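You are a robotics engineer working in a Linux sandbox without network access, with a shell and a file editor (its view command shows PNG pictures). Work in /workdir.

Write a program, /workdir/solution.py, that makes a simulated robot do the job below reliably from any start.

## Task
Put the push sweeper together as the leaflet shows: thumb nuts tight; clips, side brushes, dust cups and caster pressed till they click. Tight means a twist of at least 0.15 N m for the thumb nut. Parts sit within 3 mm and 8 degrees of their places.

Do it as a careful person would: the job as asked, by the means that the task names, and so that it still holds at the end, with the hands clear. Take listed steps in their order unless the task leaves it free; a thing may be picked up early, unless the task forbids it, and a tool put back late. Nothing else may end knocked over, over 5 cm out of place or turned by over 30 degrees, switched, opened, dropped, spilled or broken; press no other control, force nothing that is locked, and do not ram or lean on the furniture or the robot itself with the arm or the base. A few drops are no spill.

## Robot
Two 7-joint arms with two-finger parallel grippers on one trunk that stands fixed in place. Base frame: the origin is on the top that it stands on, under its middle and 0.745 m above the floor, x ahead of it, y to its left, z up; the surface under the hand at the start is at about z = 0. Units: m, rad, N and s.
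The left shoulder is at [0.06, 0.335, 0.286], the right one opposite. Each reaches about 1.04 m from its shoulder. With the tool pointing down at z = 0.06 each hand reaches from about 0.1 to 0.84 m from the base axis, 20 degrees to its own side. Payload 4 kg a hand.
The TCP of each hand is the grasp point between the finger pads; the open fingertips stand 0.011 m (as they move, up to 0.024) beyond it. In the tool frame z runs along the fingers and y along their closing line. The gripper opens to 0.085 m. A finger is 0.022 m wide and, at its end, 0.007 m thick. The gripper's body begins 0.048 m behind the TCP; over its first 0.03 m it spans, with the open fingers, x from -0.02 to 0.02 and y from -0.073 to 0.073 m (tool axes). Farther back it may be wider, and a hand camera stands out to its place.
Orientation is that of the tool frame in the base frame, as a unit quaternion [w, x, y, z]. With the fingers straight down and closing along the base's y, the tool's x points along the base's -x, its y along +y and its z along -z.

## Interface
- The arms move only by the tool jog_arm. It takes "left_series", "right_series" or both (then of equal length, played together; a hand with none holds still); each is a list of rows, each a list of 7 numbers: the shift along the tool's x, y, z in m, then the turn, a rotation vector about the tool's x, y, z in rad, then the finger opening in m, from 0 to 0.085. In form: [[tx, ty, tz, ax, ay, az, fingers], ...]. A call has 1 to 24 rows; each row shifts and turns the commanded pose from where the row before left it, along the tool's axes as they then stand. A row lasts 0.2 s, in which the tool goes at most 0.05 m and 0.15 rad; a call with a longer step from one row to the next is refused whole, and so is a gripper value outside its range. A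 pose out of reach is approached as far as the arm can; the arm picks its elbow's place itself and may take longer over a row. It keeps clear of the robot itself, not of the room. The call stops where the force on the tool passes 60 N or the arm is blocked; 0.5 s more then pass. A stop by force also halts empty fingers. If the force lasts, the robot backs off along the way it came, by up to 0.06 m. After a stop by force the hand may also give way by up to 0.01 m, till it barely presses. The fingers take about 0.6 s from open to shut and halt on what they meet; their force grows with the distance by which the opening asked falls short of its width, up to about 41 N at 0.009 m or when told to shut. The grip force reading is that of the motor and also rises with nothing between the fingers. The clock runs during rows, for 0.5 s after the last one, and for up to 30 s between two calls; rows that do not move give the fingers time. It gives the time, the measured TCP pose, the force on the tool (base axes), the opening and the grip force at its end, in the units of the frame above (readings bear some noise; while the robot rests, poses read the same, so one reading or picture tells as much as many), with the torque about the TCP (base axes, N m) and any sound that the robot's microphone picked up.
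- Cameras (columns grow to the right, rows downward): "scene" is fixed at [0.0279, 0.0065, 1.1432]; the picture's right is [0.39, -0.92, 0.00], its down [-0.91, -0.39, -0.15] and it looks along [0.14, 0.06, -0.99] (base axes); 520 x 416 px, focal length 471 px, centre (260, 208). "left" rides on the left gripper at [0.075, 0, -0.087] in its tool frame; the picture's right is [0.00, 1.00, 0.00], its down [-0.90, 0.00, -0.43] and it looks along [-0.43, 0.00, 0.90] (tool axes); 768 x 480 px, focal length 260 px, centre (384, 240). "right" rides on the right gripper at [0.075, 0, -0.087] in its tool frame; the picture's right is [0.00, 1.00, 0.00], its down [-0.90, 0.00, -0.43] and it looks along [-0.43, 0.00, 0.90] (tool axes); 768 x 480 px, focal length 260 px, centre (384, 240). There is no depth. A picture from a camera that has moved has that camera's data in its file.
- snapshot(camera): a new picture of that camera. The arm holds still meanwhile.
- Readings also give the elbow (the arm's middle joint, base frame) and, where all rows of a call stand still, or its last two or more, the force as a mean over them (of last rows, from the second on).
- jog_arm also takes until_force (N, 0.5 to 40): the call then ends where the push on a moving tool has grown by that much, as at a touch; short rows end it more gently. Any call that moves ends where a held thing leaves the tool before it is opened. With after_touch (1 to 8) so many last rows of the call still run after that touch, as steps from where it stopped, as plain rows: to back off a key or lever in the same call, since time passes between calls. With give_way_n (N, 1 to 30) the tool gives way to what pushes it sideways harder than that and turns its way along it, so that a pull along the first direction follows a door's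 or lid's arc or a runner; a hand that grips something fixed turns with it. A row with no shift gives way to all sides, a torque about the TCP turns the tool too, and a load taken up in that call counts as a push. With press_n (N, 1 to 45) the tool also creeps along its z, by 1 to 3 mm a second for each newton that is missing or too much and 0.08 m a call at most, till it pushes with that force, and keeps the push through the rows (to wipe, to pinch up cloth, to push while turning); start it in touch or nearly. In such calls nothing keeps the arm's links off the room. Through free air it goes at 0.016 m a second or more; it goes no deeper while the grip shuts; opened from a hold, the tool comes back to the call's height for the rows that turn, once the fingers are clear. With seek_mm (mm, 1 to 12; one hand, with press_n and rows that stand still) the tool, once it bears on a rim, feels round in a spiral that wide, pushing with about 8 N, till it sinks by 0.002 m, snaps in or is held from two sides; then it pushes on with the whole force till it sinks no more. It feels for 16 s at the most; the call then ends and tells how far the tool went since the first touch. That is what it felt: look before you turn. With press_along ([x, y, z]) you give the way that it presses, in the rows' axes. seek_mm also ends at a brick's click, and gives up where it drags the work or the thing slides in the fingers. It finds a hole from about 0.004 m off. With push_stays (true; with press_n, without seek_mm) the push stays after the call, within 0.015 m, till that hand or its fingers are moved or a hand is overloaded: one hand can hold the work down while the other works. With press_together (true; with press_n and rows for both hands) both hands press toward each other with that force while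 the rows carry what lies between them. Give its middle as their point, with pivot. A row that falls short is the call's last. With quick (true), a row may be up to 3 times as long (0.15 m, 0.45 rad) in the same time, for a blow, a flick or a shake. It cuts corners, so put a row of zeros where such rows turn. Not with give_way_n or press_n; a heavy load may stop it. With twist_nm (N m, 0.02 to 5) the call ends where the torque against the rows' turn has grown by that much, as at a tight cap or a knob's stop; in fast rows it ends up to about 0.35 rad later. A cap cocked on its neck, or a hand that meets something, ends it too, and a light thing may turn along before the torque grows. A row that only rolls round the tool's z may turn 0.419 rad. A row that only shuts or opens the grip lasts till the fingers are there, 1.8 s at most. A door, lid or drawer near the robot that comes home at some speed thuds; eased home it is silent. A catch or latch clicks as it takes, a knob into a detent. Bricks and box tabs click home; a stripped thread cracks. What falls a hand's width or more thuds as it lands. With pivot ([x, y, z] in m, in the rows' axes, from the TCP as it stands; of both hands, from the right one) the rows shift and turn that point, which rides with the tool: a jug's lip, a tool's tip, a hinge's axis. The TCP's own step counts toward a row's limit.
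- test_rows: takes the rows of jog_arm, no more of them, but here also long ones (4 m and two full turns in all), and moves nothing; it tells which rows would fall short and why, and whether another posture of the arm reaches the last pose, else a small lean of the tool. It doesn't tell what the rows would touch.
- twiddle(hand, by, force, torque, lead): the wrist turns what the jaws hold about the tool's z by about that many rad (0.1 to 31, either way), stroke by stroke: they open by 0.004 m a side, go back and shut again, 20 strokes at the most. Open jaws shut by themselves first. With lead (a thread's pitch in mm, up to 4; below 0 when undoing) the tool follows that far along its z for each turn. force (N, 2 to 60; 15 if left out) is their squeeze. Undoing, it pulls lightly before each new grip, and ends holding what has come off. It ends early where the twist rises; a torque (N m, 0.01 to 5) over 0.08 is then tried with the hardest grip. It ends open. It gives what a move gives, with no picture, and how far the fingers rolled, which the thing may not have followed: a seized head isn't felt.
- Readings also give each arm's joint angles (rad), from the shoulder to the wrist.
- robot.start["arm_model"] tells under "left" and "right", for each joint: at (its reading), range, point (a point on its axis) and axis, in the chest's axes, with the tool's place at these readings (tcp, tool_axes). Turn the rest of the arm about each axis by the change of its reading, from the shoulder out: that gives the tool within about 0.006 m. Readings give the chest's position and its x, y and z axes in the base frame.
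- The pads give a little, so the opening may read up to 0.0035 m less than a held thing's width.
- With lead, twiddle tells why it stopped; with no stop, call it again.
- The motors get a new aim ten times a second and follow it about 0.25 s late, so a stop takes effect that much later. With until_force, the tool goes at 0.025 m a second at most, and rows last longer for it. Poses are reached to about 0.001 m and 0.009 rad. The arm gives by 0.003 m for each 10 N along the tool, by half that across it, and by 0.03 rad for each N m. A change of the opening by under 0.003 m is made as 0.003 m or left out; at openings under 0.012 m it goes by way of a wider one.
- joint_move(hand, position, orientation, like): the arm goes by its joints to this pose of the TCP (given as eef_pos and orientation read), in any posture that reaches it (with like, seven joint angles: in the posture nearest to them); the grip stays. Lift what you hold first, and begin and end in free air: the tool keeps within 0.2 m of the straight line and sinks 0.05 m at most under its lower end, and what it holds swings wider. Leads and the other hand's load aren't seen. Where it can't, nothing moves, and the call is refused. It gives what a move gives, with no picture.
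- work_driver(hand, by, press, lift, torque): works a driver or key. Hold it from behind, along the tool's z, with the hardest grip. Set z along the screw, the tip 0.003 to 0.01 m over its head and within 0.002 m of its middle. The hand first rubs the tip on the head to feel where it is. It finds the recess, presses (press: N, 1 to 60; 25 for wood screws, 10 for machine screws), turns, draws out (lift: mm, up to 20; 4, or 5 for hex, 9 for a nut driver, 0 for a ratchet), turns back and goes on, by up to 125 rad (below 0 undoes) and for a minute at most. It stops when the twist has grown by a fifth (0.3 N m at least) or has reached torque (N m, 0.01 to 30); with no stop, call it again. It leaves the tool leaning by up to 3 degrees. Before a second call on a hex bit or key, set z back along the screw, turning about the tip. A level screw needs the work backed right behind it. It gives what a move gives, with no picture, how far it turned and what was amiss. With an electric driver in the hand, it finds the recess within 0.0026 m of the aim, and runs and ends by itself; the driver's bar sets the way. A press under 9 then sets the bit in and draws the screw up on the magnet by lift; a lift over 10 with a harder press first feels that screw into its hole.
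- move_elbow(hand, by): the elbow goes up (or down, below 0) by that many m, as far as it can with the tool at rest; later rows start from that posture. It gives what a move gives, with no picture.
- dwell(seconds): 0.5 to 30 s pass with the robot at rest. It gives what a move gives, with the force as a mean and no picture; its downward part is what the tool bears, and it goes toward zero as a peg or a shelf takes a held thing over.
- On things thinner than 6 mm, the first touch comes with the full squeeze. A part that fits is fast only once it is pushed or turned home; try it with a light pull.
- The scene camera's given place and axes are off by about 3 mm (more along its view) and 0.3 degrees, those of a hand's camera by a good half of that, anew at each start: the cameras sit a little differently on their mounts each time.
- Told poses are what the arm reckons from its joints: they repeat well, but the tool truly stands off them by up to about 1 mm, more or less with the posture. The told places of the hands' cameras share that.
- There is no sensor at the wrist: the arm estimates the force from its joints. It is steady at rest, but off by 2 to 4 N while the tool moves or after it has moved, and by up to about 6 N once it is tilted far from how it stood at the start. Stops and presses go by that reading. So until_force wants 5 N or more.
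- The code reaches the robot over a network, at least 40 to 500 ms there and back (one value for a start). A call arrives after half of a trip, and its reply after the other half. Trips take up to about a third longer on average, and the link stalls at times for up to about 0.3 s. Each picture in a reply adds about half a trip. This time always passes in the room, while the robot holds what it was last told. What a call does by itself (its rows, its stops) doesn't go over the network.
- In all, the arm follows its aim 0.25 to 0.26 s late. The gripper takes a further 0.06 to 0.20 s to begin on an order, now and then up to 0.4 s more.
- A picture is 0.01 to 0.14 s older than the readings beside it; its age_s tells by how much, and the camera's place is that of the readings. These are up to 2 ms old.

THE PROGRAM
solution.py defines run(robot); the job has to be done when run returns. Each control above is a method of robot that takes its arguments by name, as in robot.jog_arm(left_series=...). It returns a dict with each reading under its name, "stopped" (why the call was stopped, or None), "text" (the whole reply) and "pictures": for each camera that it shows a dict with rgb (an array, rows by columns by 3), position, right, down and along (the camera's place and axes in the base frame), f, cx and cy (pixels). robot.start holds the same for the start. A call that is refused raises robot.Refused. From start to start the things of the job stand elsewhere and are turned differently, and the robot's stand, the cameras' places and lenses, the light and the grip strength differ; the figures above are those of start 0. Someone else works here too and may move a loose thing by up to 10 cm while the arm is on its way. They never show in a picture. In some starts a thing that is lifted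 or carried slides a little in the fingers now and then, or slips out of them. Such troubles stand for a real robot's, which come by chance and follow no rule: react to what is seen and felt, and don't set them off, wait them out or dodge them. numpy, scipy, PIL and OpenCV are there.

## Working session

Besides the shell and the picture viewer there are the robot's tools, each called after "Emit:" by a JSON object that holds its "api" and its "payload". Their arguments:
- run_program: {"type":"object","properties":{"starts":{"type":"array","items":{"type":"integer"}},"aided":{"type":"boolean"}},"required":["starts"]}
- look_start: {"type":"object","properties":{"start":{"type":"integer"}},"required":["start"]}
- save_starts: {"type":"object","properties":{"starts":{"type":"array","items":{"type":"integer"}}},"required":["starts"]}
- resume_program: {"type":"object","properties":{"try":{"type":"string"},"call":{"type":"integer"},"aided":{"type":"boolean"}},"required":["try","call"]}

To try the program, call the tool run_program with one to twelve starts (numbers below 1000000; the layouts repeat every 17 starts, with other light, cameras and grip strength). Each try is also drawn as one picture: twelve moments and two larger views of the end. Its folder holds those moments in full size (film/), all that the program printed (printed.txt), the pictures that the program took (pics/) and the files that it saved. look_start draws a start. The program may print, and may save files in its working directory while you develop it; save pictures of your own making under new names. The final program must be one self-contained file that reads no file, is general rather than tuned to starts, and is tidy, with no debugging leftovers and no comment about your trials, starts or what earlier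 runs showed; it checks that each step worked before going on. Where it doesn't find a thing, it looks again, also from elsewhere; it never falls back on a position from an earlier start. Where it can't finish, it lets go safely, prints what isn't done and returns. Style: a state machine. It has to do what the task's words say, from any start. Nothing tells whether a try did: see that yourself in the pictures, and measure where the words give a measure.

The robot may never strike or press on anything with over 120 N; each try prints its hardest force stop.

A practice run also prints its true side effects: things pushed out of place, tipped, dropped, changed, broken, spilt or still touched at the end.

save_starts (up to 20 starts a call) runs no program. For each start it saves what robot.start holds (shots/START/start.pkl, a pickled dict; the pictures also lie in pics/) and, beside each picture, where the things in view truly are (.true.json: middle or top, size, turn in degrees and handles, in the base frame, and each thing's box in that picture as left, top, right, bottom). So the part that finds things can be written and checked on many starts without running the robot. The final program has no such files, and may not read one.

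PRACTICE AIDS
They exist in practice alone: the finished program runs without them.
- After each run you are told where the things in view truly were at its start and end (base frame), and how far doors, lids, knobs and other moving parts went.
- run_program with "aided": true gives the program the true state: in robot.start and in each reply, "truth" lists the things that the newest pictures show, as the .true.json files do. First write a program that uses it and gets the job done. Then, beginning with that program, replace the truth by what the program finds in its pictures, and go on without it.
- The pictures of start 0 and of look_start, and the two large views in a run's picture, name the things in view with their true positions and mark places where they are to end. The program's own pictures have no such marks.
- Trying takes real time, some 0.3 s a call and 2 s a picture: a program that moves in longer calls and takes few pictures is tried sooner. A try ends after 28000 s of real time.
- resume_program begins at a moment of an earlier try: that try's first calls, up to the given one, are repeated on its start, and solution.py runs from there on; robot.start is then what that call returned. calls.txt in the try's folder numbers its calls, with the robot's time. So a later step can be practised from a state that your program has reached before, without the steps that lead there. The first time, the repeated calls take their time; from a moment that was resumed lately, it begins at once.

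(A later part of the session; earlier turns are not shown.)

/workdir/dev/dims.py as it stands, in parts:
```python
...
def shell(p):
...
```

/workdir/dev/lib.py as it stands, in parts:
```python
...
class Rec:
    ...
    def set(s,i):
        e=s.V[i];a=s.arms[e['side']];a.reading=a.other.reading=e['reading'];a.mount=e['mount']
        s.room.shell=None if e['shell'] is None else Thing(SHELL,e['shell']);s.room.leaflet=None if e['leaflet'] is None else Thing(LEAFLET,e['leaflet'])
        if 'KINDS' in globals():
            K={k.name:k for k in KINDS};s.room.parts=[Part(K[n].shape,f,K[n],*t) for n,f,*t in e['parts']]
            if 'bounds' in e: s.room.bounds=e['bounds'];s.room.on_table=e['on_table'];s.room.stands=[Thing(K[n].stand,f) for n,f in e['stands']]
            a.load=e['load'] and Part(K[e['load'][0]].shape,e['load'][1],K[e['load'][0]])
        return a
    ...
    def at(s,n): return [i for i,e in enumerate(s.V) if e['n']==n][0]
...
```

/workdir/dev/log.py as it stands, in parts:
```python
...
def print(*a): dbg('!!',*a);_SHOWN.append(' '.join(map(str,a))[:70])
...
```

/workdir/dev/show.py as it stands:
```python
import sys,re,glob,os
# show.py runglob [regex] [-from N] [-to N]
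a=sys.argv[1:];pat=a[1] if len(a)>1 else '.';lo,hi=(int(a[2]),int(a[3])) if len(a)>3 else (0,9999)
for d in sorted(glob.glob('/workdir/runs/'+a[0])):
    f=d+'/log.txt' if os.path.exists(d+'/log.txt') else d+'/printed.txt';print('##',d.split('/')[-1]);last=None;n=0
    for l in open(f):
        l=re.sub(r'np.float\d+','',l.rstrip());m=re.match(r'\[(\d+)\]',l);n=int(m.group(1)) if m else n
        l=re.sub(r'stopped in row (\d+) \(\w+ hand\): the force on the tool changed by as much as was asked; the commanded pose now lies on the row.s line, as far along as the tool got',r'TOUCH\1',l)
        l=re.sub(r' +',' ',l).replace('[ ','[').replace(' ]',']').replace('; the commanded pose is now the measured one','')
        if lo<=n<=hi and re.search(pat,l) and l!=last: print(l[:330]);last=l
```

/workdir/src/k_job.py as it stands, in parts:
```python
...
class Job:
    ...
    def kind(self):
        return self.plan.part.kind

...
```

```bash
cd /workdir; cat src/g_finder.py; cat dev/lib.py dev/log.py dev/resume.py dev/build.py
```

```text
# ---------------------------------------------------------------- finding the parts

def disc(radius):
    return cv2.getStructuringElement(cv2.MORPH_ELLIPSE, (2 * radius + 1,) * 2)


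def silhouette(view, thing, solids=slice(None)):
    """A window of the picture round a thing, and the pixels in it that these of its solids cover."""
    around = view.project(thing.corners)
    low = np.clip(around.min(0) - 9, 0, PICTURE_SIZE - 1).astype(int)
    high = np.clip(around.max(0) + 11, low + 1, PICTURE_SIZE).astype(int)
    mask = np.zeros((high - low)[::-1], np.uint8)
    for solid in thing.shape.solids[solids]:
        pixels = np.clip(np.round(view.project(apply(thing.frame, solid.corners))), -9999, 9999) - low
        cv2.fillConvexPoly(mask, cv2.convexHull(np.int32(pixels)), 1)
    return np.s_[low[1]:high[1], low[0]:high[0]], mask


def paint_of(view, kind, shade):
    """The pixels that have about the colour of such a part."""
    colourful = norm(view.tint) > 0.19
    if not kind.is_grey:
        hue = np.arctan2(view.tint[..., 1], view.tint[..., 0])
        return colourful & (np.abs(hue - math.atan2(*kind.tint[::-1])) < 16 * DEG)
    return ~colourful & (shade > kind.shade[0]) & (shade < kind.shade[1])


def ends_match(view, caster):
    """1 if the caster's ball glints and its bore is dark, as far as they are in sight; less if not."""
    def brightness(points):
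        return view.sample(view.bright, view.project(apply(caster.frame, points)))

    eye = apply(inverse(caster.frame), view.eye)
    ball = np.array([(*spot, z) for radius, z in ((6.5, 22), (4.5, 24.5), (2, 25.8)) for spot in circle(radius)]) * MM
    ball = ball[~caster.shape.hides(eye, ball, -MM)]
    bore, rim = (brightness(np.insert(circle(radius), 2, 0, 1) * MM) for radius in (2, 7.5))
    glint = np.ptp(brightness(ball)) if len(ball) > 20 else 1
    depth = np.median(rim) - bore.max() if unit(eye)[2] < -0.35 else 1
    return np.interp(glint, (0.15, 0.45), (0.75, 1)) * np.interp(depth, (0, 0.15), (0.75, 1))


def ways_to_lie(kind):
    """Each rest of a part, with the yaws that tell its looks apart."""
    for rest in [pose((0, 0, kind.perch or 0))] * bool(kind.perch) + kind.rests:
        period = kind.period if abs(rest[2, 2]) > 0.99 else math.tau
        yield rest, np.arange(0, period + 1e-3, np.clip(2.5 * MM / kind.shape.radius, 2 * DEG, period / 4 + 1e-2))


class Finder:
    """Picks the parts that lie on the table out of one view: blobs of their colour give guesses, their edges decide."""

    def __init__(self, view, others, kinds=KINDS):
        self.view, self.others, self.kinds = view, others, kinds
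        pixels = np.mgrid[2:PICTURE_SIZE[1]:4, 2:PICTURE_SIZE[0]:4].reshape(2, -1)[::-1].T
        ground = view.on_level(pixels, 0.005)
        near = norm(ground - view.eye) < min(0.75, 2.4 * view.eye[2])
        clear = (view.shows(ground, others, 3 * MM) & near).reshape(PICTURE_SIZE[::-1] // 4)
        self.clear = cv2.resize(np.uint8(clear), tuple(PICTURE_SIZE), interpolation=cv2.INTER_NEAREST) > 0
        self.free = self.clear.copy()
        coarse = np.uint8(np.clip(np.exp(view.bright[2::4, 2::4]) * 110, 1, 255))
        coarse[~clear] = (np.indices(clear.shape).sum(0) % 2 * 255)[~clear]
        table = cv2.medianBlur(coarse, 2 * int(0.02 * view.focal / view.eye[2]) + 1)
        self.shade = view.bright - np.log(np.clip(cv2.resize(table, tuple(PICTURE_SIZE)), 10, 128) / 110)
        detail = cv2.GaussianBlur(self.shade, (0, 0), 0.8) - cv2.GaussianBlur(self.shade, (0, 0), 2.5)
        self.busy = np.abs(detail) > 0.035 + 0.5 * view.grain
        self.paints = {kind: paint_of(view, kind, self.shade) for kind in KINDS}
        grey, soft = norm(view.tint) <= 0.19, cv2.GaussianBlur(view.tint, (0, 0), 1.5)
        self.paints[CUP] = grey & (soft[..., 1] - soft[..., 0] > 0.06)
        self.paints[SMALL_GEAR] = self.paints[CASTER] = grey & (
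            cv2.morphologyEx(np.uint8(self.busy), cv2.MORPH_CLOSE, disc(3)) > 0)

    def guesses(self, kind):
        """The middle of each blob that has about the size of such a part, and how far from it to search (px)."""
        paint = cv2.morphologyEx(np.uint8(self.paints[kind] & self.free), cv2.MORPH_OPEN, disc(1))
        _, _, stats, middles = cv2.connectedComponentsWithStats(paint)
        size = np.sort(np.ptp(np.vstack([solid.corners for solid in kind.shape.solids[kind.painted]]), axis=0))
        found = []
        for area, middle in zip(stats[1:, cv2.CC_STAT_AREA], middles[1:]):
            place = self.view.on_level(middle, 0.015)
            scale = self.view.focal / ((place - self.view.eye) @ self.view.frame[:3, 2])
            if 0.3 * size[0] * size[2] < area / scale ** 2 < 3.5 * size[1] * size[2]:
                found.append((area / scale ** 2, middle, int(np.clip(0.3 * size[2] * scale, 6, SWEEP_REACH))))
        return [guess[1:] for guess in sorted(found, key=lambda guess: -guess[0])[:10]]

    def judged(self, part):
        """The part, fitted to the picture and given a score from 0 to 1."""
        view, kind = self.view, part.kind
        outline = Outline(view, part, self.others, 400)
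        frame = settle([outline], part, ON_TABLE, reaches=(3, 2, 2))
        if part.shape.radius > 0.048 and len(outline) >= 8 and abs(frame[2, 1]) < 0.3:
            slid = [frame @ pose(EY * by) for by in np.arange(-0.4, 0.4, 0.0125) * part.shape.radius]
            part = part.at(max(slid, key=outline.agreement))
            outline = Outline(view, part, self.others, 400)
            frame = settle([outline], part, ON_TABLE, reaches=(3, 2, 2))
        part = Part(kind.shape, frame, kind, seen_from=float(norm(part.centre - view.eye)))
        window, whole = silhouette(view, part)
        inside = (cv2.erode(silhouette(view, part, kind.painted)[1], disc(1)) > 0) & self.clear[window]
        ring = (cv2.dilate(whole, disc(8)) > cv2.dilate(whole, disc(4))) & self.free[window]
        if inside.sum() < 30 or ring.sum() < 30 or outline.share < 0.7:
            return part
        shade, tint = np.median(self.shade[window][inside]), np.median(view.tint[window][inside], 0)
        paint = self.paints[kind][window]
        crowding = (self.busy[window] | paint if kind.is_grey and kind is not CUP else paint)[ring].mean()
        part.score = outline.agreement(frame) * (1 - max(0, crowding - 0.15) * (0.5 if kind.perch else 1))
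        shadow = min(np.median(self.shade[window][ring]), 0)
        part.score *= np.clip(1 + 4 * min(shade - shadow - kind.shade[0], kind.shade[1] - shade), 0, 1)
        if kind.is_grey:
            part.score *= np.clip(2 - norm(tint - kind.tint) / 0.07, 0, 1)
        else:
            part.score *= min(1, paint[inside].mean() / 0.75, norm(tint) / norm(np.array(kind.tint)) / 0.6)
        if kind in (ROLLER, WHEEL) and part.is_upright:
            red, blue = view.tint[window][ring].T
            on_wood = np.mean((red > 0.05) & (blue < -0.1)) > 0.08
            part.score *= 1 if on_wood == bool(part.stand) else 0.75
        part.score *= ends_match(view, part) if kind is CASTER else 1
        return part

    def best_at(self, kind, middle, reach):
        """The way in which such a part lies at this pixel, if it does."""
        best = None
        for order, (rest, yaws) in enumerate(ways_to_lie(kind)):
            part = Part(kind.shape, rest, kind)
            part.frame = shifted(rest, self.view.on_level(middle, part.centre[2]) - part.centre)
            part = max((self.judged(part.at(sweep(self.view, part, some, reach, self.others)))
                        for some in np.array_split(yaws, 2 if yaws[-1] > 5 else 1)), key=lambda p: p.score)
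            part.score *= 0.96 if order and kind is not CASTER else 1
            if best is None or part.score > best.score:
                best = part
            if (order or not kind.perch) and (best.score > 0.85 or best.score < 0.12 and kind.is_grey):
                break
        return best

    def misses(self, part):
        """Whether the part is not there, although the view shows its spot plainly."""
        view = self.view
        if part.askew or norm(part.centre - view.eye) > np.clip(part.seen_from, 0.35, 0.5):
            return False
        plain = view.shows(part.corners[::5], self.others).mean() > 0.9 and view.sample(self.clear, view.project(part.centre))
        if plain and part.is_sure:
            return refit(view, part, leeway((4, 4, 0), (0, 0, 4)), ON_TABLE, others=self.others)[1] < 0.27
        return plain and self.judged(part).score < part.kind.doubt - 0.05

    def parts(self, known=()):
        """All the parts that the view shows; those that are known are also tried where they lay."""
        known = [part for part in known if not part.askew and self.view.shows(part.centre[None], self.others)[0]]
        found, candidates = [], []

        def accept(least):
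            for part in sorted(candidates, key=lambda p: -p.score):
                window, whole = silhouette(self.view, part)
                if part.score > least and self.free[window][(whole > 0) & self.clear[window]].mean() > 0.5:
                    found.append(part)
                    self.free[window][cv2.dilate(whole, disc(3)) > 0] = False

        for kinds in ([k for k in KINDS if not k.is_grey], (COVER, CUP), (WHEEL,), (NUT, SMALL_GEAR, CASTER)):
            candidates += [self.judged(part) for part in known if part.kind in kinds]
            candidates += [self.best_at(kind, *guess) for kind in kinds if kind in self.kinds
                           for guess in self.guesses(kind)]
            accept(0.6 if kinds[0].is_grey else 0.45)
        accept(0.4)
        return found


def lattice(half, step):
    """Offsets within half a box's size."""
    return np.stack(np.meshgrid(*[np.arange(-(h // step), h // step + 0.5) * step for h in half]), -1).reshape(-1, 3)


class Locator:
    """Finds one part in several views at once, where one view can't tell how it lies."""

    UNKNOWN = 0.3

    def __init__(self, kind, views, others):
        self.kind, self.views, self.others = kind, views, others
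        self.paints = [self.paint_in(view) for view in views]
        self.chance = np.random.default_rng(0)
        body = Shape(kind.shape.solids[kind.painted])
        flesh = self.chance.uniform(body.low, body.high, (3000, 3))
        flesh = flesh[(body.distance(flesh) < -0.7 * MM)]
        self.flesh = flesh[:600][np.argsort(-norm(flesh[:600] - body.centre))[:400:5]]

    def paint_in(self, view):
        """1 where the picture has the part's colour and nothing known has it, 0 where it has another."""
        kind, lighter = self.kind, view.bright + np.where(view.bright < -0.4, 0.4, 0) * (self.kind.shade[1] > 0)
        paint = np.float32(paint_of(view, kind, lighter))
        alike = [part for part in self.others if isinstance(part, Part) and (
            part.kind is kind or part.kind.is_grey and kind.is_grey
            and min(kind.shade[1], part.kind.shade[1]) > max(kind.shade[0], part.kind.shade[0]))]
        telling = np.full(paint.shape, not (kind.is_grey and kind.shade[0] < 0 < kind.shade[1]))
        for thing in self.others:
            window, mask = silhouette(view, thing)
            telling[window] |= mask > 0
        for thing in alike:
            window, mask = silhouette(view, thing)
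            telling[window] &= cv2.dilate(mask, disc(2)) == 0
        paint[~telling] *= self.UNKNOWN
        window, mask = silhouette(view, view.blockers[0])
        paint[window][cv2.dilate(mask, disc(3)) > 0] = self.UNKNOWN
        return paint

    def votes(self, points, paints):
        return np.mean([view.sample(paint, view.project(points)) for view, paint in zip(self.views, paints)], 0)

    def outlines(self, part, most):
        return [outline for outline in (Outline(view, part, self.others, most) for view in self.views) if len(outline) >= 8]

    def slid(self, frame, offsets):
        """The frame, moved by the offset that brings its outlines nearest to edges, with a rough score."""
        part = Thing(self.kind.shape, frame)
        scores, shares = np.zeros(len(offsets)), 0.5
        for outline in self.outlines(part, 160):
            shifts = outline.view.project(part.centre + offsets) - outline.view.project(part.centre)
            scores, shares = scores + outline.share * outline.slid(frame, np.round(shifts).astype(int)), shares + outline.share
        return scores.max() / shares, shifted(frame, offsets[scores.argmax()])

    def judged(self, frame, free):
        """The part, fitted to all the views from this frame and given a score from 0 to 1."""
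        kind = self.kind
        part = Part(kind.shape, frame, kind, studied=True)
        part.frame = settle(self.outlines(part, 250), part, free, reaches=(5, 4, 3))
        if 0 < kind.period < math.pi:
            spins = spins_about(EZ, np.linspace(0, kind.period / DEG, 30 if kind is BRUSH else 5, endpoint=False))
            part.frame = max((self.slid(part.frame @ spin, np.zeros((1, 3))) for spin in spins), key=lambda s: s[0])[1]
        part.frame = settle(self.outlines(part, 400), part, free, reaches=(3, 2, 2))
        outlines, flesh = self.outlines(part, 400), apply(part.frame, self.flesh)
        shares = np.array([outline.share for outline in outlines])
        if shares.sum() > 1:
            agreements = [outline.agreement(part.frame) * (ends_match(outline.view, part) if kind is CASTER else 1)
                          for outline in outlines]
            paint = np.concatenate([view.sample(paint, view.project(flesh[view.shows(flesh, self.others)]))
                                    for view, paint in zip(self.views, self.paints)] + [[0]])
            sunk = -min([thing.distance(flesh).min() for thing in self.others] + [part.corners[:, 2].min()])
            part.score = shares @ agreements / shares.sum() * min(1, np.mean(paint > 0) / 0.75)
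            part.score *= np.interp(sunk, (1.5 * MM, 5 * MM), (1, 0.5))
            part.seen_from = min(norm(view.eye - part.centre) for view in self.views)
        return part

    def best_of(self, frames, offsets, free, count):
        trials = sorted((self.slid(frame, offsets) for frame in frames), key=lambda trial: -trial[0])[:count]
        return max((self.judged(frame, free) for _, frame in trials), key=lambda part: part.score)

    def at_rest(self, near):
        """The part in one of its rests on the table, close to a point."""
        frames = [flat_pose(0, 0, yaw) @ rest for rest, yaws in ways_to_lie(self.kind) for yaw in yaws]
        frames = [shifted(frame, (near - apply(frame, self.kind.shape.centre)) * (1, 1, 0)) for frame in frames]
        return self.best_of(frames, lattice((0.0125, 0.0125, 0), MM), leeway((5, 5, 0.7), (0.5, 0.5, 10)), 10)

    def askew(self, cells):
        """The part in any pose, where its colour shows among these points."""
        votes, found = self.votes(cells, [cv2.GaussianBlur(paint, (0, 0), 4) for paint in self.paints]), []
        while not found or len(found) < 3 and votes.max() > 0.4 and max(part.score for part in found) < 0.6:
            peak = cells[votes.argmax()]
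            votes[norm(cells - peak) < 0.025] = 0
            found.append(self.best_of(self.filling(peak), lattice((0.0045,) * 3, 1.5 * MM), leeway((5,) * 3, (15,) * 3), 20))
        part = max(found, key=lambda part: part.score)
        part.askew = True
        return part

    def filling(self, point):
        """Various frames in which the part holds this point and is covered by its colour in all the views."""
        paints, draw = [cv2.GaussianBlur(paint, (0, 0), 1.5) for paint in self.paints], self.chance
        flesh = self.flesh - self.kind.shape.centre

        def merit(axes, centres):
            points = flesh @ axes.transpose(0, 2, 1) + centres[:, None]
            return self.votes(points, paints).mean(1) + 30 * np.minimum(points[..., 2].min(1), 0)

        axes = Rotation.from_quat(draw.normal(size=(4000, 4))).as_matrix()
        centres = point - np.einsum("nij,nj->ni", axes, draw.choice(flesh, len(axes))) * draw.uniform(size=(len(axes), 1))
        merits = merit(axes, centres)
        axes, centres, merits = (array[np.argsort(-merits)[:300]] for array in (axes, centres, merits))
        for scale in np.geomspace(4 * MM, 0.7 * MM, 40):
            turns = Rotation.from_rotvec(draw.normal(0, 0.6 * scale / self.kind.shape.radius, centres.shape))
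            trial = turns.as_matrix() @ axes, centres + draw.normal(0, 0.6 * scale, centres.shape)
            new = merit(*trial)
            better = new > merits
            axes[better], centres[better], merits[better] = trial[0][better], trial[1][better], new[better]
        frames, symmetry = [], self.kind.spins[:, :3, :3]
        for k in np.argsort(-merits):
            if len(frames) < 60 and all(np.sum((f[:3, :3] @ symmetry) * axes[k], (1, 2)).max() < 2.93 for f in frames):
                frames.append(pose(centres[k] - axes[k] @ self.kind.shape.centre, axes[k]))
        return frames
import sys,json,glob,pickle,time
sys.path.insert(0,'/workdir/dev')
import build as _b
for _p in _b.parts: exec(compile(open(_p).read(),_p,'exec'))
def dbg(*a): print(*a)
np.set_printoptions(precision=3,suppress=True,linewidth=200)
def start_of(s): return pickle.load(open(f'/workdir/shots/{s}/start.pkl','rb'))
def grid(ims,cols):
    h=max(i.shape[0] for i in ims);w=max(i.shape[1] for i in ims);W=np.zeros((h*((len(ims)+cols-1)//cols),w*cols,3),np.uint8)
    for k,i in enumerate(ims): W[k//cols*h:k//cols*h+i.shape[0],k%cols*w:k%cols*w+i.shape[1]]=i
    return W
def save(ims,cols,name='a'): cv2.imwrite(f'/workdir/v/{name}.png',grid(ims,cols)[...,::-1])
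def load_pic(f):
    c=json.load(open(f.replace('.png','.json')));c={k:np.array(v) if isinstance(v,list) else v for k,v in c.items()};c['rgb']=cv2.imread(f)[...,::-1];return c
def tool_of(st,side):
    w,x,y,z=st[side+'_orientation'];return pose(st[side+'_eef_pos'],Rotation.from_quat([x,y,z,w]).as_matrix())
def start_views(st):
    ch={s:Chain(st,s) for s in('left','right')};B=[POLE]
    for s,c in ch.items(): B+=[c.column(),Thing(hand_shape(85),tool_of(st,s))]
    out=[]
    for s,o in (('left','right'),('right','left')):
        v=View(st['pictures'][s],np.eye(4),B+ch[s].limbs(np.array(st[s+'_joint angles']))[:2]+ch[o].limbs(np.array(st[o+'_joint angles'])));out.append(v)
    return out
def canvas(v,scale=1): return cv2.resize(np.clip(v.image*130,0,255).astype(np.uint8),None,fx=scale,fy=scale,interpolation=cv2.INTER_CUBIC)
def dots(im,v,thing,scale=1,col=(255,0,0),others=(),r=8,off=(0,0)):
    o=Outline(v,thing,others)
    if len(o):
        for q in (o.drawn(thing.frame)[0]-off+0.5)*scale-0.5: cv2.circle(im,tuple((q*16).astype(int).tolist()),r,col,-1,cv2.LINE_AA,4)
def truth(s,name):
    th={}
    for f in glob.glob(f'/workdir/shots/{s}/pics/*.true.json'):
        for t in json.load(open(f))['things']:
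            if t['name']==name: th[tuple(t['centre'])]=t
    return list(th.values())
class FakeRobot:
    Refused=RuntimeError
    def __init__(s,start): s.start=start
class Rec:
    def __init__(s,d):
        s.d=glob.glob(f'/workdir/runs/{d}')[0];s.log=pickle.load(open(s.d+'/log.pkl','rb'));s.room=Room();rb=FakeRobot(s.log['start'])
        s.arms={k:Arm(rb,k,s.room) for k in('left','right')};s.arms['left'].other,s.arms['right'].other=s.arms['right'],s.arms['left']
        s.V=s.log['views'];s.files=sorted(glob.glob(s.d+'/pics/*t.png'))
    def set(s,i):
        e=s.V[i];a=s.arms[e['side']];a.reading=a.other.reading=e['reading'];a.mount=e['mount']
        s.room.shell=None if e['shell'] is None else Thing(SHELL,e['shell']);s.room.leaflet=None if e['leaflet'] is None else Thing(LEAFLET,e['leaflet'])
        if 'KINDS' in globals():
            K={k.name:k for k in KINDS};s.room.parts=[Part(K[n].shape,f,K[n],*t) for n,f,*t in e['parts']]
            if 'bounds' in e: s.room.bounds=e['bounds'];s.room.on_table=e['on_table'];s.room.stands=[Thing(K[n].stand,f) for n,f in e['stands']]
            a.load=e['load'] and Part(K[e['load'][0]].shape,e['load'][1],K[e['load'][0]])
        return a
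    def file(s,i):
        e=s.V[i];fs=[f for f in s.files if f.endswith(e['side']+'.png') and np.allclose(json.load(open(f[:-3]+'json'))['position'],e['pos'],atol=1e-5)]
        return min(fs,key=lambda f:abs(int(f.split('/')[-1].split('_')[0])-e['n']))
    def view(s,i,mount=None):
        a=s.set(i)
        if mount is not None: a.mount=mount
        a.camera_offsets=[np.array(e['pos'])-apply(tool_of(e['reading'],a.side),CAMERA[:3,3]) for e in s.V[:i] if e['side']==a.side]
        v=a.view_of(load_pic(s.file(i)));v.arm=a;v.n=s.V[i]['n'];return v
    def at(s,n): return [i for i,e in enumerate(s.V) if e['n']==n][0]
TN={'comb':'lint comb','roller':'brush roller','wheel':'sweeper wheel','clip':'axle clip','cover':'gear cover','caster':'ball caster'}
def label(im,v,p,scale=1,off=(0,0),col=(255,255,0)):
    q=(v.project(p.centre)-off)*scale;cv2.putText(im,f'{p.kind.name[:7]} {p.score:.2f}',(int(q[0])-25,int(q[1])-14),0,0.38,col,1,cv2.LINE_AA)

class Sim:
    "kinematic stand-in: joint_move and jog only"
    Refused=RuntimeError
    def __init__(s,start): s.start=start;s.ch={k:Chain(start,k) for k in('left','right')};s.st=dict(start);s.n=0
    def put(s,side,q):
        T=s.ch[side].forward(np.array(q)[None])[1][0];x,y,z,w=Rotation.from_matrix(T[:3,:3]).as_quat()
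        s.st.update({side+'_joint angles':list(q),side+'_eef_pos':T[:3,3],side+'_orientation':[w,x,y,z],'stopped':None,'text':''});s.n+=1;return dict(s.st)
    def joint_move(s,hand,position,orientation,like): return s.put(hand,like)
    def jog_arm(s,**a):
        side='left' if 'left_series' in a else 'right';T=tool_of(s.st,side);q=np.array(s.st[side+'_joint angles'])
        for r in a[side+'_series']:
            T=T@pose(r[:3],turn(r[3:6]))
            for _ in range(5):
                F=s.ch[side].forward(np.vstack([q,q+np.eye(7)*1e-4]))[1];e=lambda A:np.r_[A[:3,3]-F[0,:3,3],turn_of(A@inverse(F[0]))]
                q=q+np.linalg.pinv(np.array([e(f) for f in F[1:]]).T/1e-4)@e(T)
        s.st[side+'_width']=r[6];return s.put(side,q)
import pickle, time as _time, traceback
LOG={'views':[],'calls':[]}
np.set_printoptions(suppress=True,linewidth=200,precision=3)
import builtins
_F=open('log.txt','w');_SHOWN=[]
def dbg(*a): builtins.print(f'[{len(LOG["calls"])}]',*a,file=_F,flush=True)
def print(*a): dbg('!!',*a);_SHOWN.append(' '.join(map(str,a))[:70])
_call=Arm.call
def _logged_call(self,control,aim=None,**a):
    try: r=_call(self,control,aim,**a)
    except Slip: LOG['calls'].append((control,a,{k:v for k,v in self.reading.items() if k not in('pictures','arm_model')}));raise
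    LOG['calls'].append((control,a,{k:v for k,v in r.items() if k not in('pictures',)}))
    for l in r['text'].split('\n'):
        if l.startswith('heard'): dbg('   ',l)
    return r
Arm.call=_logged_call
_view_of=Arm.view_of
def _logged_view(self,picture):
    room=self.room
    LOG['views'].append(dict(n=len(LOG['calls']),side=self.side,mount=self.mount,reading={k:v for k,v in self.reading.items() if k not in('pictures','arm_model','text')},
        shell=room.shell and room.shell.frame,leaflet=room.leaflet and room.leaflet.frame,pos=picture['position'],open={k.name:len(v) for k,v in room.open_places.items()},bounds=room.bounds.copy(),on_table=room.on_table,stands=[(next(k.name for k in KINDS if k.stand is t.shape),t.frame) for t in room.stands],
        parts=[(p.kind.name,p.frame,p.fitted,p.score,p.seen_from,p.evidence,p.eyes,p.studied,p.askew) for p in room.parts],load=self.load and (self.load.kind.name,self.load.frame)))
    v=_view_of(self,picture); v.n=len(LOG['calls']); return v
Arm.view_of=_logged_view
_run=run
def run(robot):
    LOG['start']={k:v for k,v in robot.start.items() if k!='pictures'}
    try: _run(robot)
    except Exception: dbg(traceback.format_exc());builtins.print(traceback.format_exc()[-500:])
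    pickle.dump(LOG,open('log.pkl','wb')); builtins.print(len(_SHOWN),'msgs:',' | '.join(list(dict.fromkeys(_SHOWN))[-4:]),'cpu',round(_time.process_time()))
import json as _json
class _Rb:
    def __init__(s,robot,start): s.r=robot;s.start=start
    def __getattr__(s,k): return getattr(s.r,k)
def resumed_job(robot):
    run_,n=RESUME;log=pickle.load(open(f'/workdir/runs/{run_}/log.pkl','rb'))
    reading=dict(log['start'])
    for c,a,r in log['calls'][:n]: reading.update(r)
    LOG['start']=log['start'];LOG['calls']+=log['calls'][:n]
    job=Job(_Rb(robot,reading));room=job.room;K={k.name:k for k in KINDS}
    e=next(e for e in log['views'] if e['n']>n)
    room.shell,room.leaflet=Thing(SHELL,e['shell']),Thing(LEAFLET,e['leaflet'])
    room.parts=[Part(K[k].shape,f,K[k],*t) for k,f,*t in e['parts']]
    room.bounds,room.on_table=e['bounds'],e['on_table'];room.stands=[Thing(K[k].stand,f) for k,f in e['stands']]
    for k in KINDS: room.open_places[k]=[p for p in k.places if not any(q.fitted and q.kind is k and norm(q.frame[:3,3]-p[:3,3])<0.005 for q in room.parts)]
    for a in job.arms:
        vs=[v for v in log['views'] if v['side']==a.side and v['n']<=e['n']]
        a.mount,a.calibrated=[v for v in log['views'] if v['side']==a.side][-1]['mount'],True
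        def T(r,s=a.side): w,x,y,z=r[s+'_orientation'];return pose(r[s+'_eef_pos'],Rotation.from_quat([x,y,z,w]).as_matrix())
        a.camera_offsets=[np.array(v['pos'])-apply(T(v['reading']),CAMERA[:3,3]) for v in vs]
        a.grip=a.opening
    job.scout.surroundings=LEAST_ROOM
    return job
def _run(robot): resumed_job(robot).run(State.CHOOSE)
import sys,glob,re
parts=sorted(glob.glob('/workdir/src/*.py'))
def source(extra=()):
    s=''.join(open(p).read() for p in parts)
    if not extra: s='\n'.join(l for l in s.split('\n') if not (l.strip().startswith('dbg(') or l.endswith('# dbg')));s=re.sub(r'\n{4,}','\n\n\n',s)
    return s+''.join('\n\n'+(open('/workdir/dev/'+e).read() if e.endswith('.py') else 'RESUME=(%r,%s)\n'%tuple(e.split(':'))+open('/workdir/dev/resume.py').read()) for e in extra)
if __name__=='__main__': open('/workdir/solution.py','w').write(source(sys.argv[1:]))
```

```bash
cd /workdir; python dev/build.py log.py; python dev/show.py '015_start3' '.' 470 530 | cut -c1-220 | head -90
```

```text
## 015_start3
[470] notice ['cover0.93']
[470] seen 0.93 True [-0.87 0. -0.] [-0. -0. -0.1]
[470] GRASP 844.0
[472] close 0.93 [0.42 -0.24 0.14] [-0. 0. 0.]
[481] width 46.0 missed [-0.4 0. -0.18] [-0.1 0.1 0.1] [-0.9 -0.1 2.]
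[482] ALIGN 858.2
[485] load 0.9 0.9 [0. 0.1 0.3] 0.2 46.0
[485] seat [0.75 -0.47 -0.5] [0.1 -0. 0.]
[487] load 0.9 0.9 [0.1 0.1 0.3] 0.1 46.0
[487] seat [0.25 0. 0.3] [-0. -0. 0.]
[487] INSERT 871.0
[493] insert 0 gap 0.4 [-0.3 0.1] [-0.5 -0.9 0.8]
[493] RELEASE 877.6
[496] CHECK 881.7
[497] placed cover 1 [0.95 0.95] [0.12 0.05 0.65] [0.1 0.5 0.1]
[497] RECORD 881.7
[497] CHOOSE 881.7
[497] PLAN thumb nut right 1.03 [0.061 -0.027 0.037] [0.138 0.053 0.008] w 25.2 lean 0 0
[497] APPROACH 881.7
[499] notice []
[499] seen 0 False [0. 0. 0.] [0. 0. 0.]
[499] CHOOSE 893.0
[499] SEARCH 893.0
[507] located thumb nut 0.55 [0.139 0.052 0.008] up [0.001 -0.002 1.]
[507] CHOOSE 915.2
[507] PLAN thumb nut right 0.88 [0.061 -0.027 0.037] [0.139 0.052 0.008] w 25.2 lean 0 0
[507] APPROACH 915.2
[510] notice ['dust cu0.79']
[510] seen 0 True [0. 0. 0.] [0. 0. 0.]
[510] GRASP 919.9
[512] close 0.04 [1.33 -2.26 -0.] [0. -0. 0.4]
[512] !! GRASP: the thumb nut is no longer where it was
[512] RECOVER 922.5
[515] missed thumb nut [0.139 0.052 0.008] 0.3
[515] notice ['dust cu0.57']
[515] CHOOSE 926.0
[515] SEARCH 926.0
[515] !! SEARCH: there is no room to take a look
[515] RECOVER 926.0
[515] CHOOSE 926.0
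[515] SEARCH 926.0
[515] !! SEARCH: there is no room to take a look
[515] RECOVER 926.0
[515] CHOOSE 926.0
[515] SEARCH 926.0
[515] !! SEARCH: there is no room to take a look
[515] RECOVER 926.0
[515] CHOOSE 926.0
[515] SEARCH 926.0
[515] !! SEARCH: there is no room to take a look
[515] RECOVER 926.0
[515] CHOOSE 926.0
[515] SEARCH 926.0
[515] !! SEARCH: there is no room to take a look
[515] RECOVER 926.0
[515] CHOOSE 926.0
[515] SEARCH 926.0
[515] !! SEARCH: there is no room to take a look
[515] RECOVER 926.0
[515] CHOOSE 926.0
[515] SEARCH 926.0
[515] !! SEARCH: there is no room to take a look
[515] RECOVER 926.0
[515] CHOOSE 926.0
[515] SEARCH 926.0
[515] !! SEARCH: there is no room to take a look
[515] RECOVER 926.0
[515] CHOOSE 926.0
[515] SEARCH 926.0
[515] !! SEARCH: there is no room to take a look
[515] RECOVER 926.0
[515] CHOOSE 926.0
[515] SEARCH 926.0
[515] !! SEARCH: there is no room to take a look
[515] RECOVER 926.0
[515] CHOOSE 926.0
[515] SEARCH 926.0
[515] !! SEARCH: there is no room to take a look
[515] RECOVER 926.0
[515] CHOOSE 926.0
[515] SEARCH 926.0
[515] !! SEARCH: there is no room to take a look
[515] RECOVER 926.0
[515] CHOOSE 926.0
[515] SEARCH 926.0
[515] !! SEARCH: there is no room to take a look
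[515] RECOVER 926.0
[515] CHOOSE 926.0
[515] SEARCH 926.0
```

```bash
cd /workdir; cat src/d_robot.py; cat dev/t25.py; cat dev/ov.py; cat dev/show.py
```

```text
# ---------------------------------------------------------------- the robot's body

FULL_OPEN = 0.085
CAMERA = pose((0.075, 0, -0.0874), turn(EY * -0.445) @ turn(EZ * math.pi / 2))
FOCAL, PICTURE_SIZE = 260.0, np.array([768, 480])
POLE = Thing(Shape([rod(50, 0, 90, sides=12), box(-110, 70, -34, 34, 86, 122),
                    prism(circle(22, sides=8), 100, 700, top=circle(22, -145, sides=8)),
                    box(-220, 20, -110, 110, 700, 950)]), np.eye(4))
HAND_BULK = Shape([box(-22, 22, -76, 76, -105, 26), box(-60, 100, -55, 55, -190, -80)])


def tip_reach(opening):
    """How far the fingertips stand beyond the TCP; they swing on links 57.5 mm long."""
    return math.sqrt(0.0575 ** 2 - (opening / 2 - 0.0057) ** 2) - 0.033


@lru_cache(maxsize=None)
def hand_shape(opening_mm):
    """The gripper as its camera sees it, in the tool's frame."""
    half, tip = opening_mm / 2, tip_reach(opening_mm * MM) / MM
    links = np.float32([(half + 1, tip - 38), (half + 15, tip - 37), (half + 32, tip - 46),
                        (70, -80), (70, -105), (5, -105), (5, -75)])
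    solids = [box(-17, 17, -32, 32, -105, -54), rod(39, -160, -100, sides=12)]
    for s in (1, -1):
        solids += [box(-11, 11, s * half, s * (half + 7.5), tip - 38, tip),
                   box(-9, 9, s * (half + 7), s * (half + 13), tip - 45, tip - 6.5),
                   prism(cv2.convexHull(links)[:, 0] * (s, 1), -19.5, 19.5, 0)]
    return Shape(solids)


@lru_cache(maxsize=None)
def hand_beads(opening_mm):
    """Balls (x, y, z, radius) that fill the gripper, in the tool's frame."""
    half, tip = opening_mm / 2, tip_reach(opening_mm * MM) / MM
    finger = [(x, half + y, tip - 0.5, 0.5) for x in (-10.5, -3.5, 3.5, 10.5) for y in (0.5, 7)]
    finger += [(x, half + 3.75, tip - z, 3.75) for x in (-7.5, 0, 7.5) for z in (4, 11, 18, 26)]
    finger += [(x, half + y, tip - z, r) for x in (-4.5, 4.5) for y, z, r in ((9, 10, 4), (11, 20, 7))]
    finger += [(0, half + 14, tip - 33, 12), (0, half + 17, tip - 48, 18), (0, 50, -62, 22), (0, 50, -88, 22)]
    body = [(0, 0, -72, 20), (0, 0, -95, 30), (0, 0, -122, 42), (-42, 0, -103, 28), (79, 10, -99, 23), (79, -10, -99, 23),
            (52, 22, -152, 36), (52, -22, -152, 36)]
    return np.vstack([finger, np.multiply(finger, (1, -1, 1, 1)), body]) * MM


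@lru_cache(maxsize=None)
def link_shape(length_mm, radius_mm):
    return Shape([rod(radius_mm, -0.8 * radius_mm, length_mm + 0.8 * radius_mm, sides=10)])


def link(start, end, radius_mm):
    return Thing(link_shape(round(norm(end - start) / 0.01) * 10, radius_mm), pose(start, aligning(EZ, end - start)))


class Chain:
    """One arm's kinematics, from the model that the robot gives."""

    # the joints between which balls are strung, the share of the way for each ball, their radius
    LIMBS = ((1, 3, (0.3, 0.47, 0.65, 0.82, 1), 0.066), (3, 5, (0.2, 0.4, 0.6, 0.8), 0.056),
             (5, 6, (0, 0.4, 0.75), 0.05))
    UPPER_BEADS, LIMB_BEADS = 5, 12

    def __init__(self, start, side):
        model, chest = start["arm_model"][side], np.array(start["chest position"])
        self.zero, self.limits = np.array(model["at"]), np.array(model["range"])
        self.points, self.axes = np.array(model["point"]) + chest, unit(np.array(model["axis"]))
        self.tool = pose(model["tcp"] + chest, Rotation.from_matrix(np.transpose(model["tool_axes"])).as_matrix())
        points, tools = self.forward(np.zeros((1, 7)))
        self.shoulder = np.r_[points[0, 0, :2], points[0, 1, 2]]
        self.upper, self.fore, self.hand = np.diff([*points[0, [1, 3, 5], 2], tools[0, 2, 3]])
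        turned = [self.forward(np.eye(7)[[k]] * 0.1)[1][0] @ inverse(tools[0]) for k in range(7)]
        self.senses = np.sign([turn_of(frame).sum() for frame in turned])

    def forward(self, postures):
        """The joints' places and the tool's frame for each row of joint angles."""
        axes, place = np.eye(3)[None], np.zeros((len(postures), 3))
        points = []
        for point, axis, angles in zip(self.points, self.axes, (postures - self.zero).T):
            points.append(axes @ point + place)
            axes = axes @ Rotation.from_rotvec(angles[:, None] * axis).as_matrix()
            place = points[-1] - axes @ point
        frames = np.tile(np.eye(4), (len(postures), 1, 1))
        frames[:, :3, :3], frames[:, :3, 3] = axes, place
        return np.stack(points, 1), frames @ self.tool

    def solve(self, tools):
        """Joint angles with the elbow straight up, and how far (rad) they are inside the joints' ranges."""
        wrist = tools[:, :3, 3] - self.hand * tools[:, :3, 2] - self.shoulder
        out, heading = norm(wrist[:, :2]), np.arctan2(wrist[:, 1], wrist[:, 0])
        bend = (out ** 2 + wrist[:, 2] ** 2 - self.upper ** 2 - self.fore ** 2) / (2 * self.upper * self.fore)
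        elbow = np.arccos(np.clip(bend, -1, 1))
        lift = np.arctan2(out, wrist[:, 2]) - np.arctan2(self.fore * np.sin(elbow),
                                                         self.upper + self.fore * np.cos(elbow))
        forearm = Rotation.from_euler("ZY", np.c_[heading, lift + elbow]).as_matrix()
        rest = forearm.transpose(0, 2, 1) @ tools[:, :3, :3] @ turn(EZ * math.pi)
        sign = np.where(rest[:, 0, 2] < 0, -1, 1)
        postures = np.c_[heading, lift, 0 * lift, elbow, np.arctan2(sign * rest[:, 1, 2], sign * rest[:, 0, 2]),
                         sign * np.arccos(np.clip(rest[:, 2, 2], -1, 1)),
                         np.arctan2(sign * rest[:, 2, 1], -sign * rest[:, 2, 0])] * self.senses
        slack = np.minimum(postures - self.limits[:, 0], self.limits[:, 1] - postures)
        slack[:, 3] = np.minimum(slack[:, 3], elbow - 0.25)
        slack[:, 6] -= 0.1
        return postures, np.minimum(slack.min(1), 3 * (out - 0.12))

    def beads(self, postures, opening):
        """The centres (posture, ball, xyz) and the radii of balls that fill the arm and its hand."""
        points, tools = self.forward(postures)
        hand = hand_beads(round(opening / MM))
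        centres = [points[:, [a]] + (points[:, [b]] - points[:, [a]]) * np.reshape(shares, (1, -1, 1))
                   for a, b, shares, _ in self.LIMBS]
        centres.append(hand[:, :3] @ tools[:, :3, :3].transpose(0, 2, 1) + tools[:, None, :3, 3])
        radii = [radius for _, _, shares, radius in self.LIMBS for _ in shares]
        return np.concatenate(centres, 1), np.r_[radii, hand[:, 3]]

    def column(self):
        return link(self.shoulder * (1, 1, 0), self.shoulder, 52)

    def raised_arm(self):
        return link(self.shoulder, self.shoulder + EZ * self.upper, 85)

    def limbs(self, posture):
        points = self.forward(posture[None])[0][0]
        return [link(points[1], points[3], 68), link(points[3], points[5], 60), link(points[5], points[6], 50)]
from lib import *
import lib;lib.dbg=lambda *a:None
# trips needed from every rest, at random spots
r=Rec(sys.argv[1]);r.set(20);room=r.room;arms=list(r.arms.values());pl=Planner(room,arms);base=list(room.parts);rng=np.random.default_rng(int(sys.argv[2]))
for a in arms:a.load=None
for kind in [k for k in KINDS if len(sys.argv)<4 or k.name[:4] in sys.argv[3:]]:
  for ri,rest in enumerate(kind.rests):
    room.parts=[p for p in base if KINDS.index(p.kind)>KINDS.index(kind) and p.score>0.5]+[Part(k.shape,p,k,True) for k in KINDS[:KINDS.index(kind)] for p in k.places]
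    for p in room.parts:p.evidence=1
    spots=pl.free_spots(Part(kind.shape,rest,kind));f=spots[rng.integers(len(spots))]@spun(EZ*rng.uniform(0,1))@rest
    part=Part(kind.shape,f,kind,evidence=1);out=[];t=time.time()
    for n in range(5):
        room.parts.append(part);plan=pl.best([part],kind.places[:1],n==0);room.parts.remove(part)
        if not plan: out.append('NONE');break
        T=part.frame@plan.grasp;T2=(room.shell.frame if plan.place is not None else np.eye(4))@plan.goal@plan.grasp
        out.append(f"{plan.arm.side[0]} {plan.cost:.1f} w{plan.width/MM:.0f} {math.acos(-T[2,2]*.9999)/DEG:.0f}>{math.acos(-T2[2,2]*.9999)/DEG:.0f}")
        if plan.place is not None: break
        fr,rs,_=landings(kind);k=np.argmin([norm(f[2,:3]-plan.goal[2,:3]) for f in fr]);part=Part(kind.shape,plan.goal@inverse(fr[k])@rs[k],kind,evidence=1)
    print(kind.name,ri,' | '.join(out),round(time.time()-t))
from lib import *
# ov.py run scale crop(x0,y0,x1,y1) cols [-n] calls...   overlays what the program believed after that look
a=sys.argv[1:];raw='-n' in a;a=[x for x in a if x!='-n'];sc=float(a[1]);x0,y0,x1,y1=map(int,a[2].split(','));ims=[];recs={}
for tok in a[4:]:
    run,n=(tok.split(':') if ':' in tok else (a[0],tok));r=recs.setdefault(run,None) or Rec(run);recs[run]=r
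    i=min(range(len(r.V)),key=lambda i:abs(r.V[i]['n']-int(n)));v=r.view(i)
    im=cv2.resize(np.clip(v.image[y0:y1,x0:x1]**0.8*140,0,255).astype(np.uint8),None,fx=sc,fy=sc,interpolation=cv2.INTER_CUBIC)
    if not raw:
        if i+1<len(r.V) and r.V[i+1]['shell'] is not None: r.room.shell=Thing(SHELL,r.V[i+1]['shell'])
        arm=v.arm;L=[]
        if arm.load:
            nx=r.V[i+1]['load'] if i+1<len(r.V) else None
            L=[arm.load.at(arm.tool@(nx[1] if nx else arm.load.frame))];dots(im,v,L[0],sc,(255,0,0),r=10,off=(x0,y0))
        dots(im,v,r.room.shell,sc,(255,255,0),L+r.room.fitted,r=8,off=(x0,y0))
        for p in r.room.loose+r.room.fitted: dots(im,v,p,sc,(255,0,255),L,r=6,off=(x0,y0))
    cv2.putText(im,f'{run[-7:]} {v.n}',(3,12),0,0.45,(255,255,255),1);ims.append(im)
save(ims,int(a[3]))
import sys,re,glob,os
# show.py runglob [regex] [-from N] [-to N]
a=sys.argv[1:];pat=a[1] if len(a)>1 else '.';lo,hi=(int(a[2]),int(a[3])) if len(a)>3 else (0,9999)
for d in sorted(glob.glob('/workdir/runs/'+a[0])):
    f=d+'/log.txt' if os.path.exists(d+'/log.txt') else d+'/printed.txt';print('##',d.split('/')[-1]);last=None;n=0
    for l in open(f):
        l=re.sub(r'np.float\d+','',l.rstrip());m=re.match(r'\[(\d+)\]',l);n=int(m.group(1)) if m else n
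        l=re.sub(r'stopped in row (\d+) \(\w+ hand\): the force on the tool changed by as much as was asked; the commanded pose now lies on the row.s line, as far along as the tool got',r'TOUCH\1',l)
        l=re.sub(r' +',' ',l).replace('[ ','[').replace(' ]',']').replace('; the commanded pose is now the measured one','')
        if lo<=n<=hi and re.search(pat,l) and l!=last: print(l[:330]);last=l
```

```bash
cd /workdir/dev; cat > t36.py <<'EOF'
from lib import *
r=Rec('015_start3');i=r.at(515);a=r.set(i)
for p in r.room.loose: print(p.kind.name,p.centre,round(p.evidence,2),round(p.score,2),p.is_sure,p.studied)
print(r.room.shell.centre, r.room.bounds[::6])
EOF
python t36.py; python ov.py 015_start3 0.66 0,0,768,480 3 -n 499 501 503 507 510 515
```

```text
thumb nut [-0.061  0.02   0.012] 0.05 0.45 False False
thumb nut [-0.322 -0.114  0.012] 0.02 0.42 False False
side brush [ 0.312 -0.564  0.008] 1 0.89 True False
dust cup [-0.24  -0.29   0.017] 0.16 0.56 False False
caster [-0.226 -0.04   0.011] 0.1 0.5 False False
thumb nut [-0.371 -0.361  0.012] 0.08 0.48 False False
dust cup [-0.272 -0.063  0.017] 0.05 0.45 False False
comb [0.455 0.327 0.046] 0.13 0.43 False False
thumb nut [-0.066 -0.511  0.012] 0.24 0.64 False False
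side brush [0.408 0.163 0.008] 1 0.92 True False
thumb nut [0.433 0.144 0.012] 0.14 0.54 False False
dust cup [ 0.202 -0.114  0.02 ] 0.01 0.41 False False
thumb nut [ 0.279 -0.364  0.008] 1 0.84 True False
caster [0.361 0.393 0.011] 0.83 0.42 True False
dust cup [ 0.189 -0.305  0.017] 1 0.8 True False
thumb nut [0.139 0.052 0.008] 0.3 0.55 False False
dust cup [0.191 0.266 0.017] 1 0.79 True False
[ 0.297 -0.054  0.023] [0.711 0.679 0.429 0.273 0.2   0.324 0.688 0.832]
```

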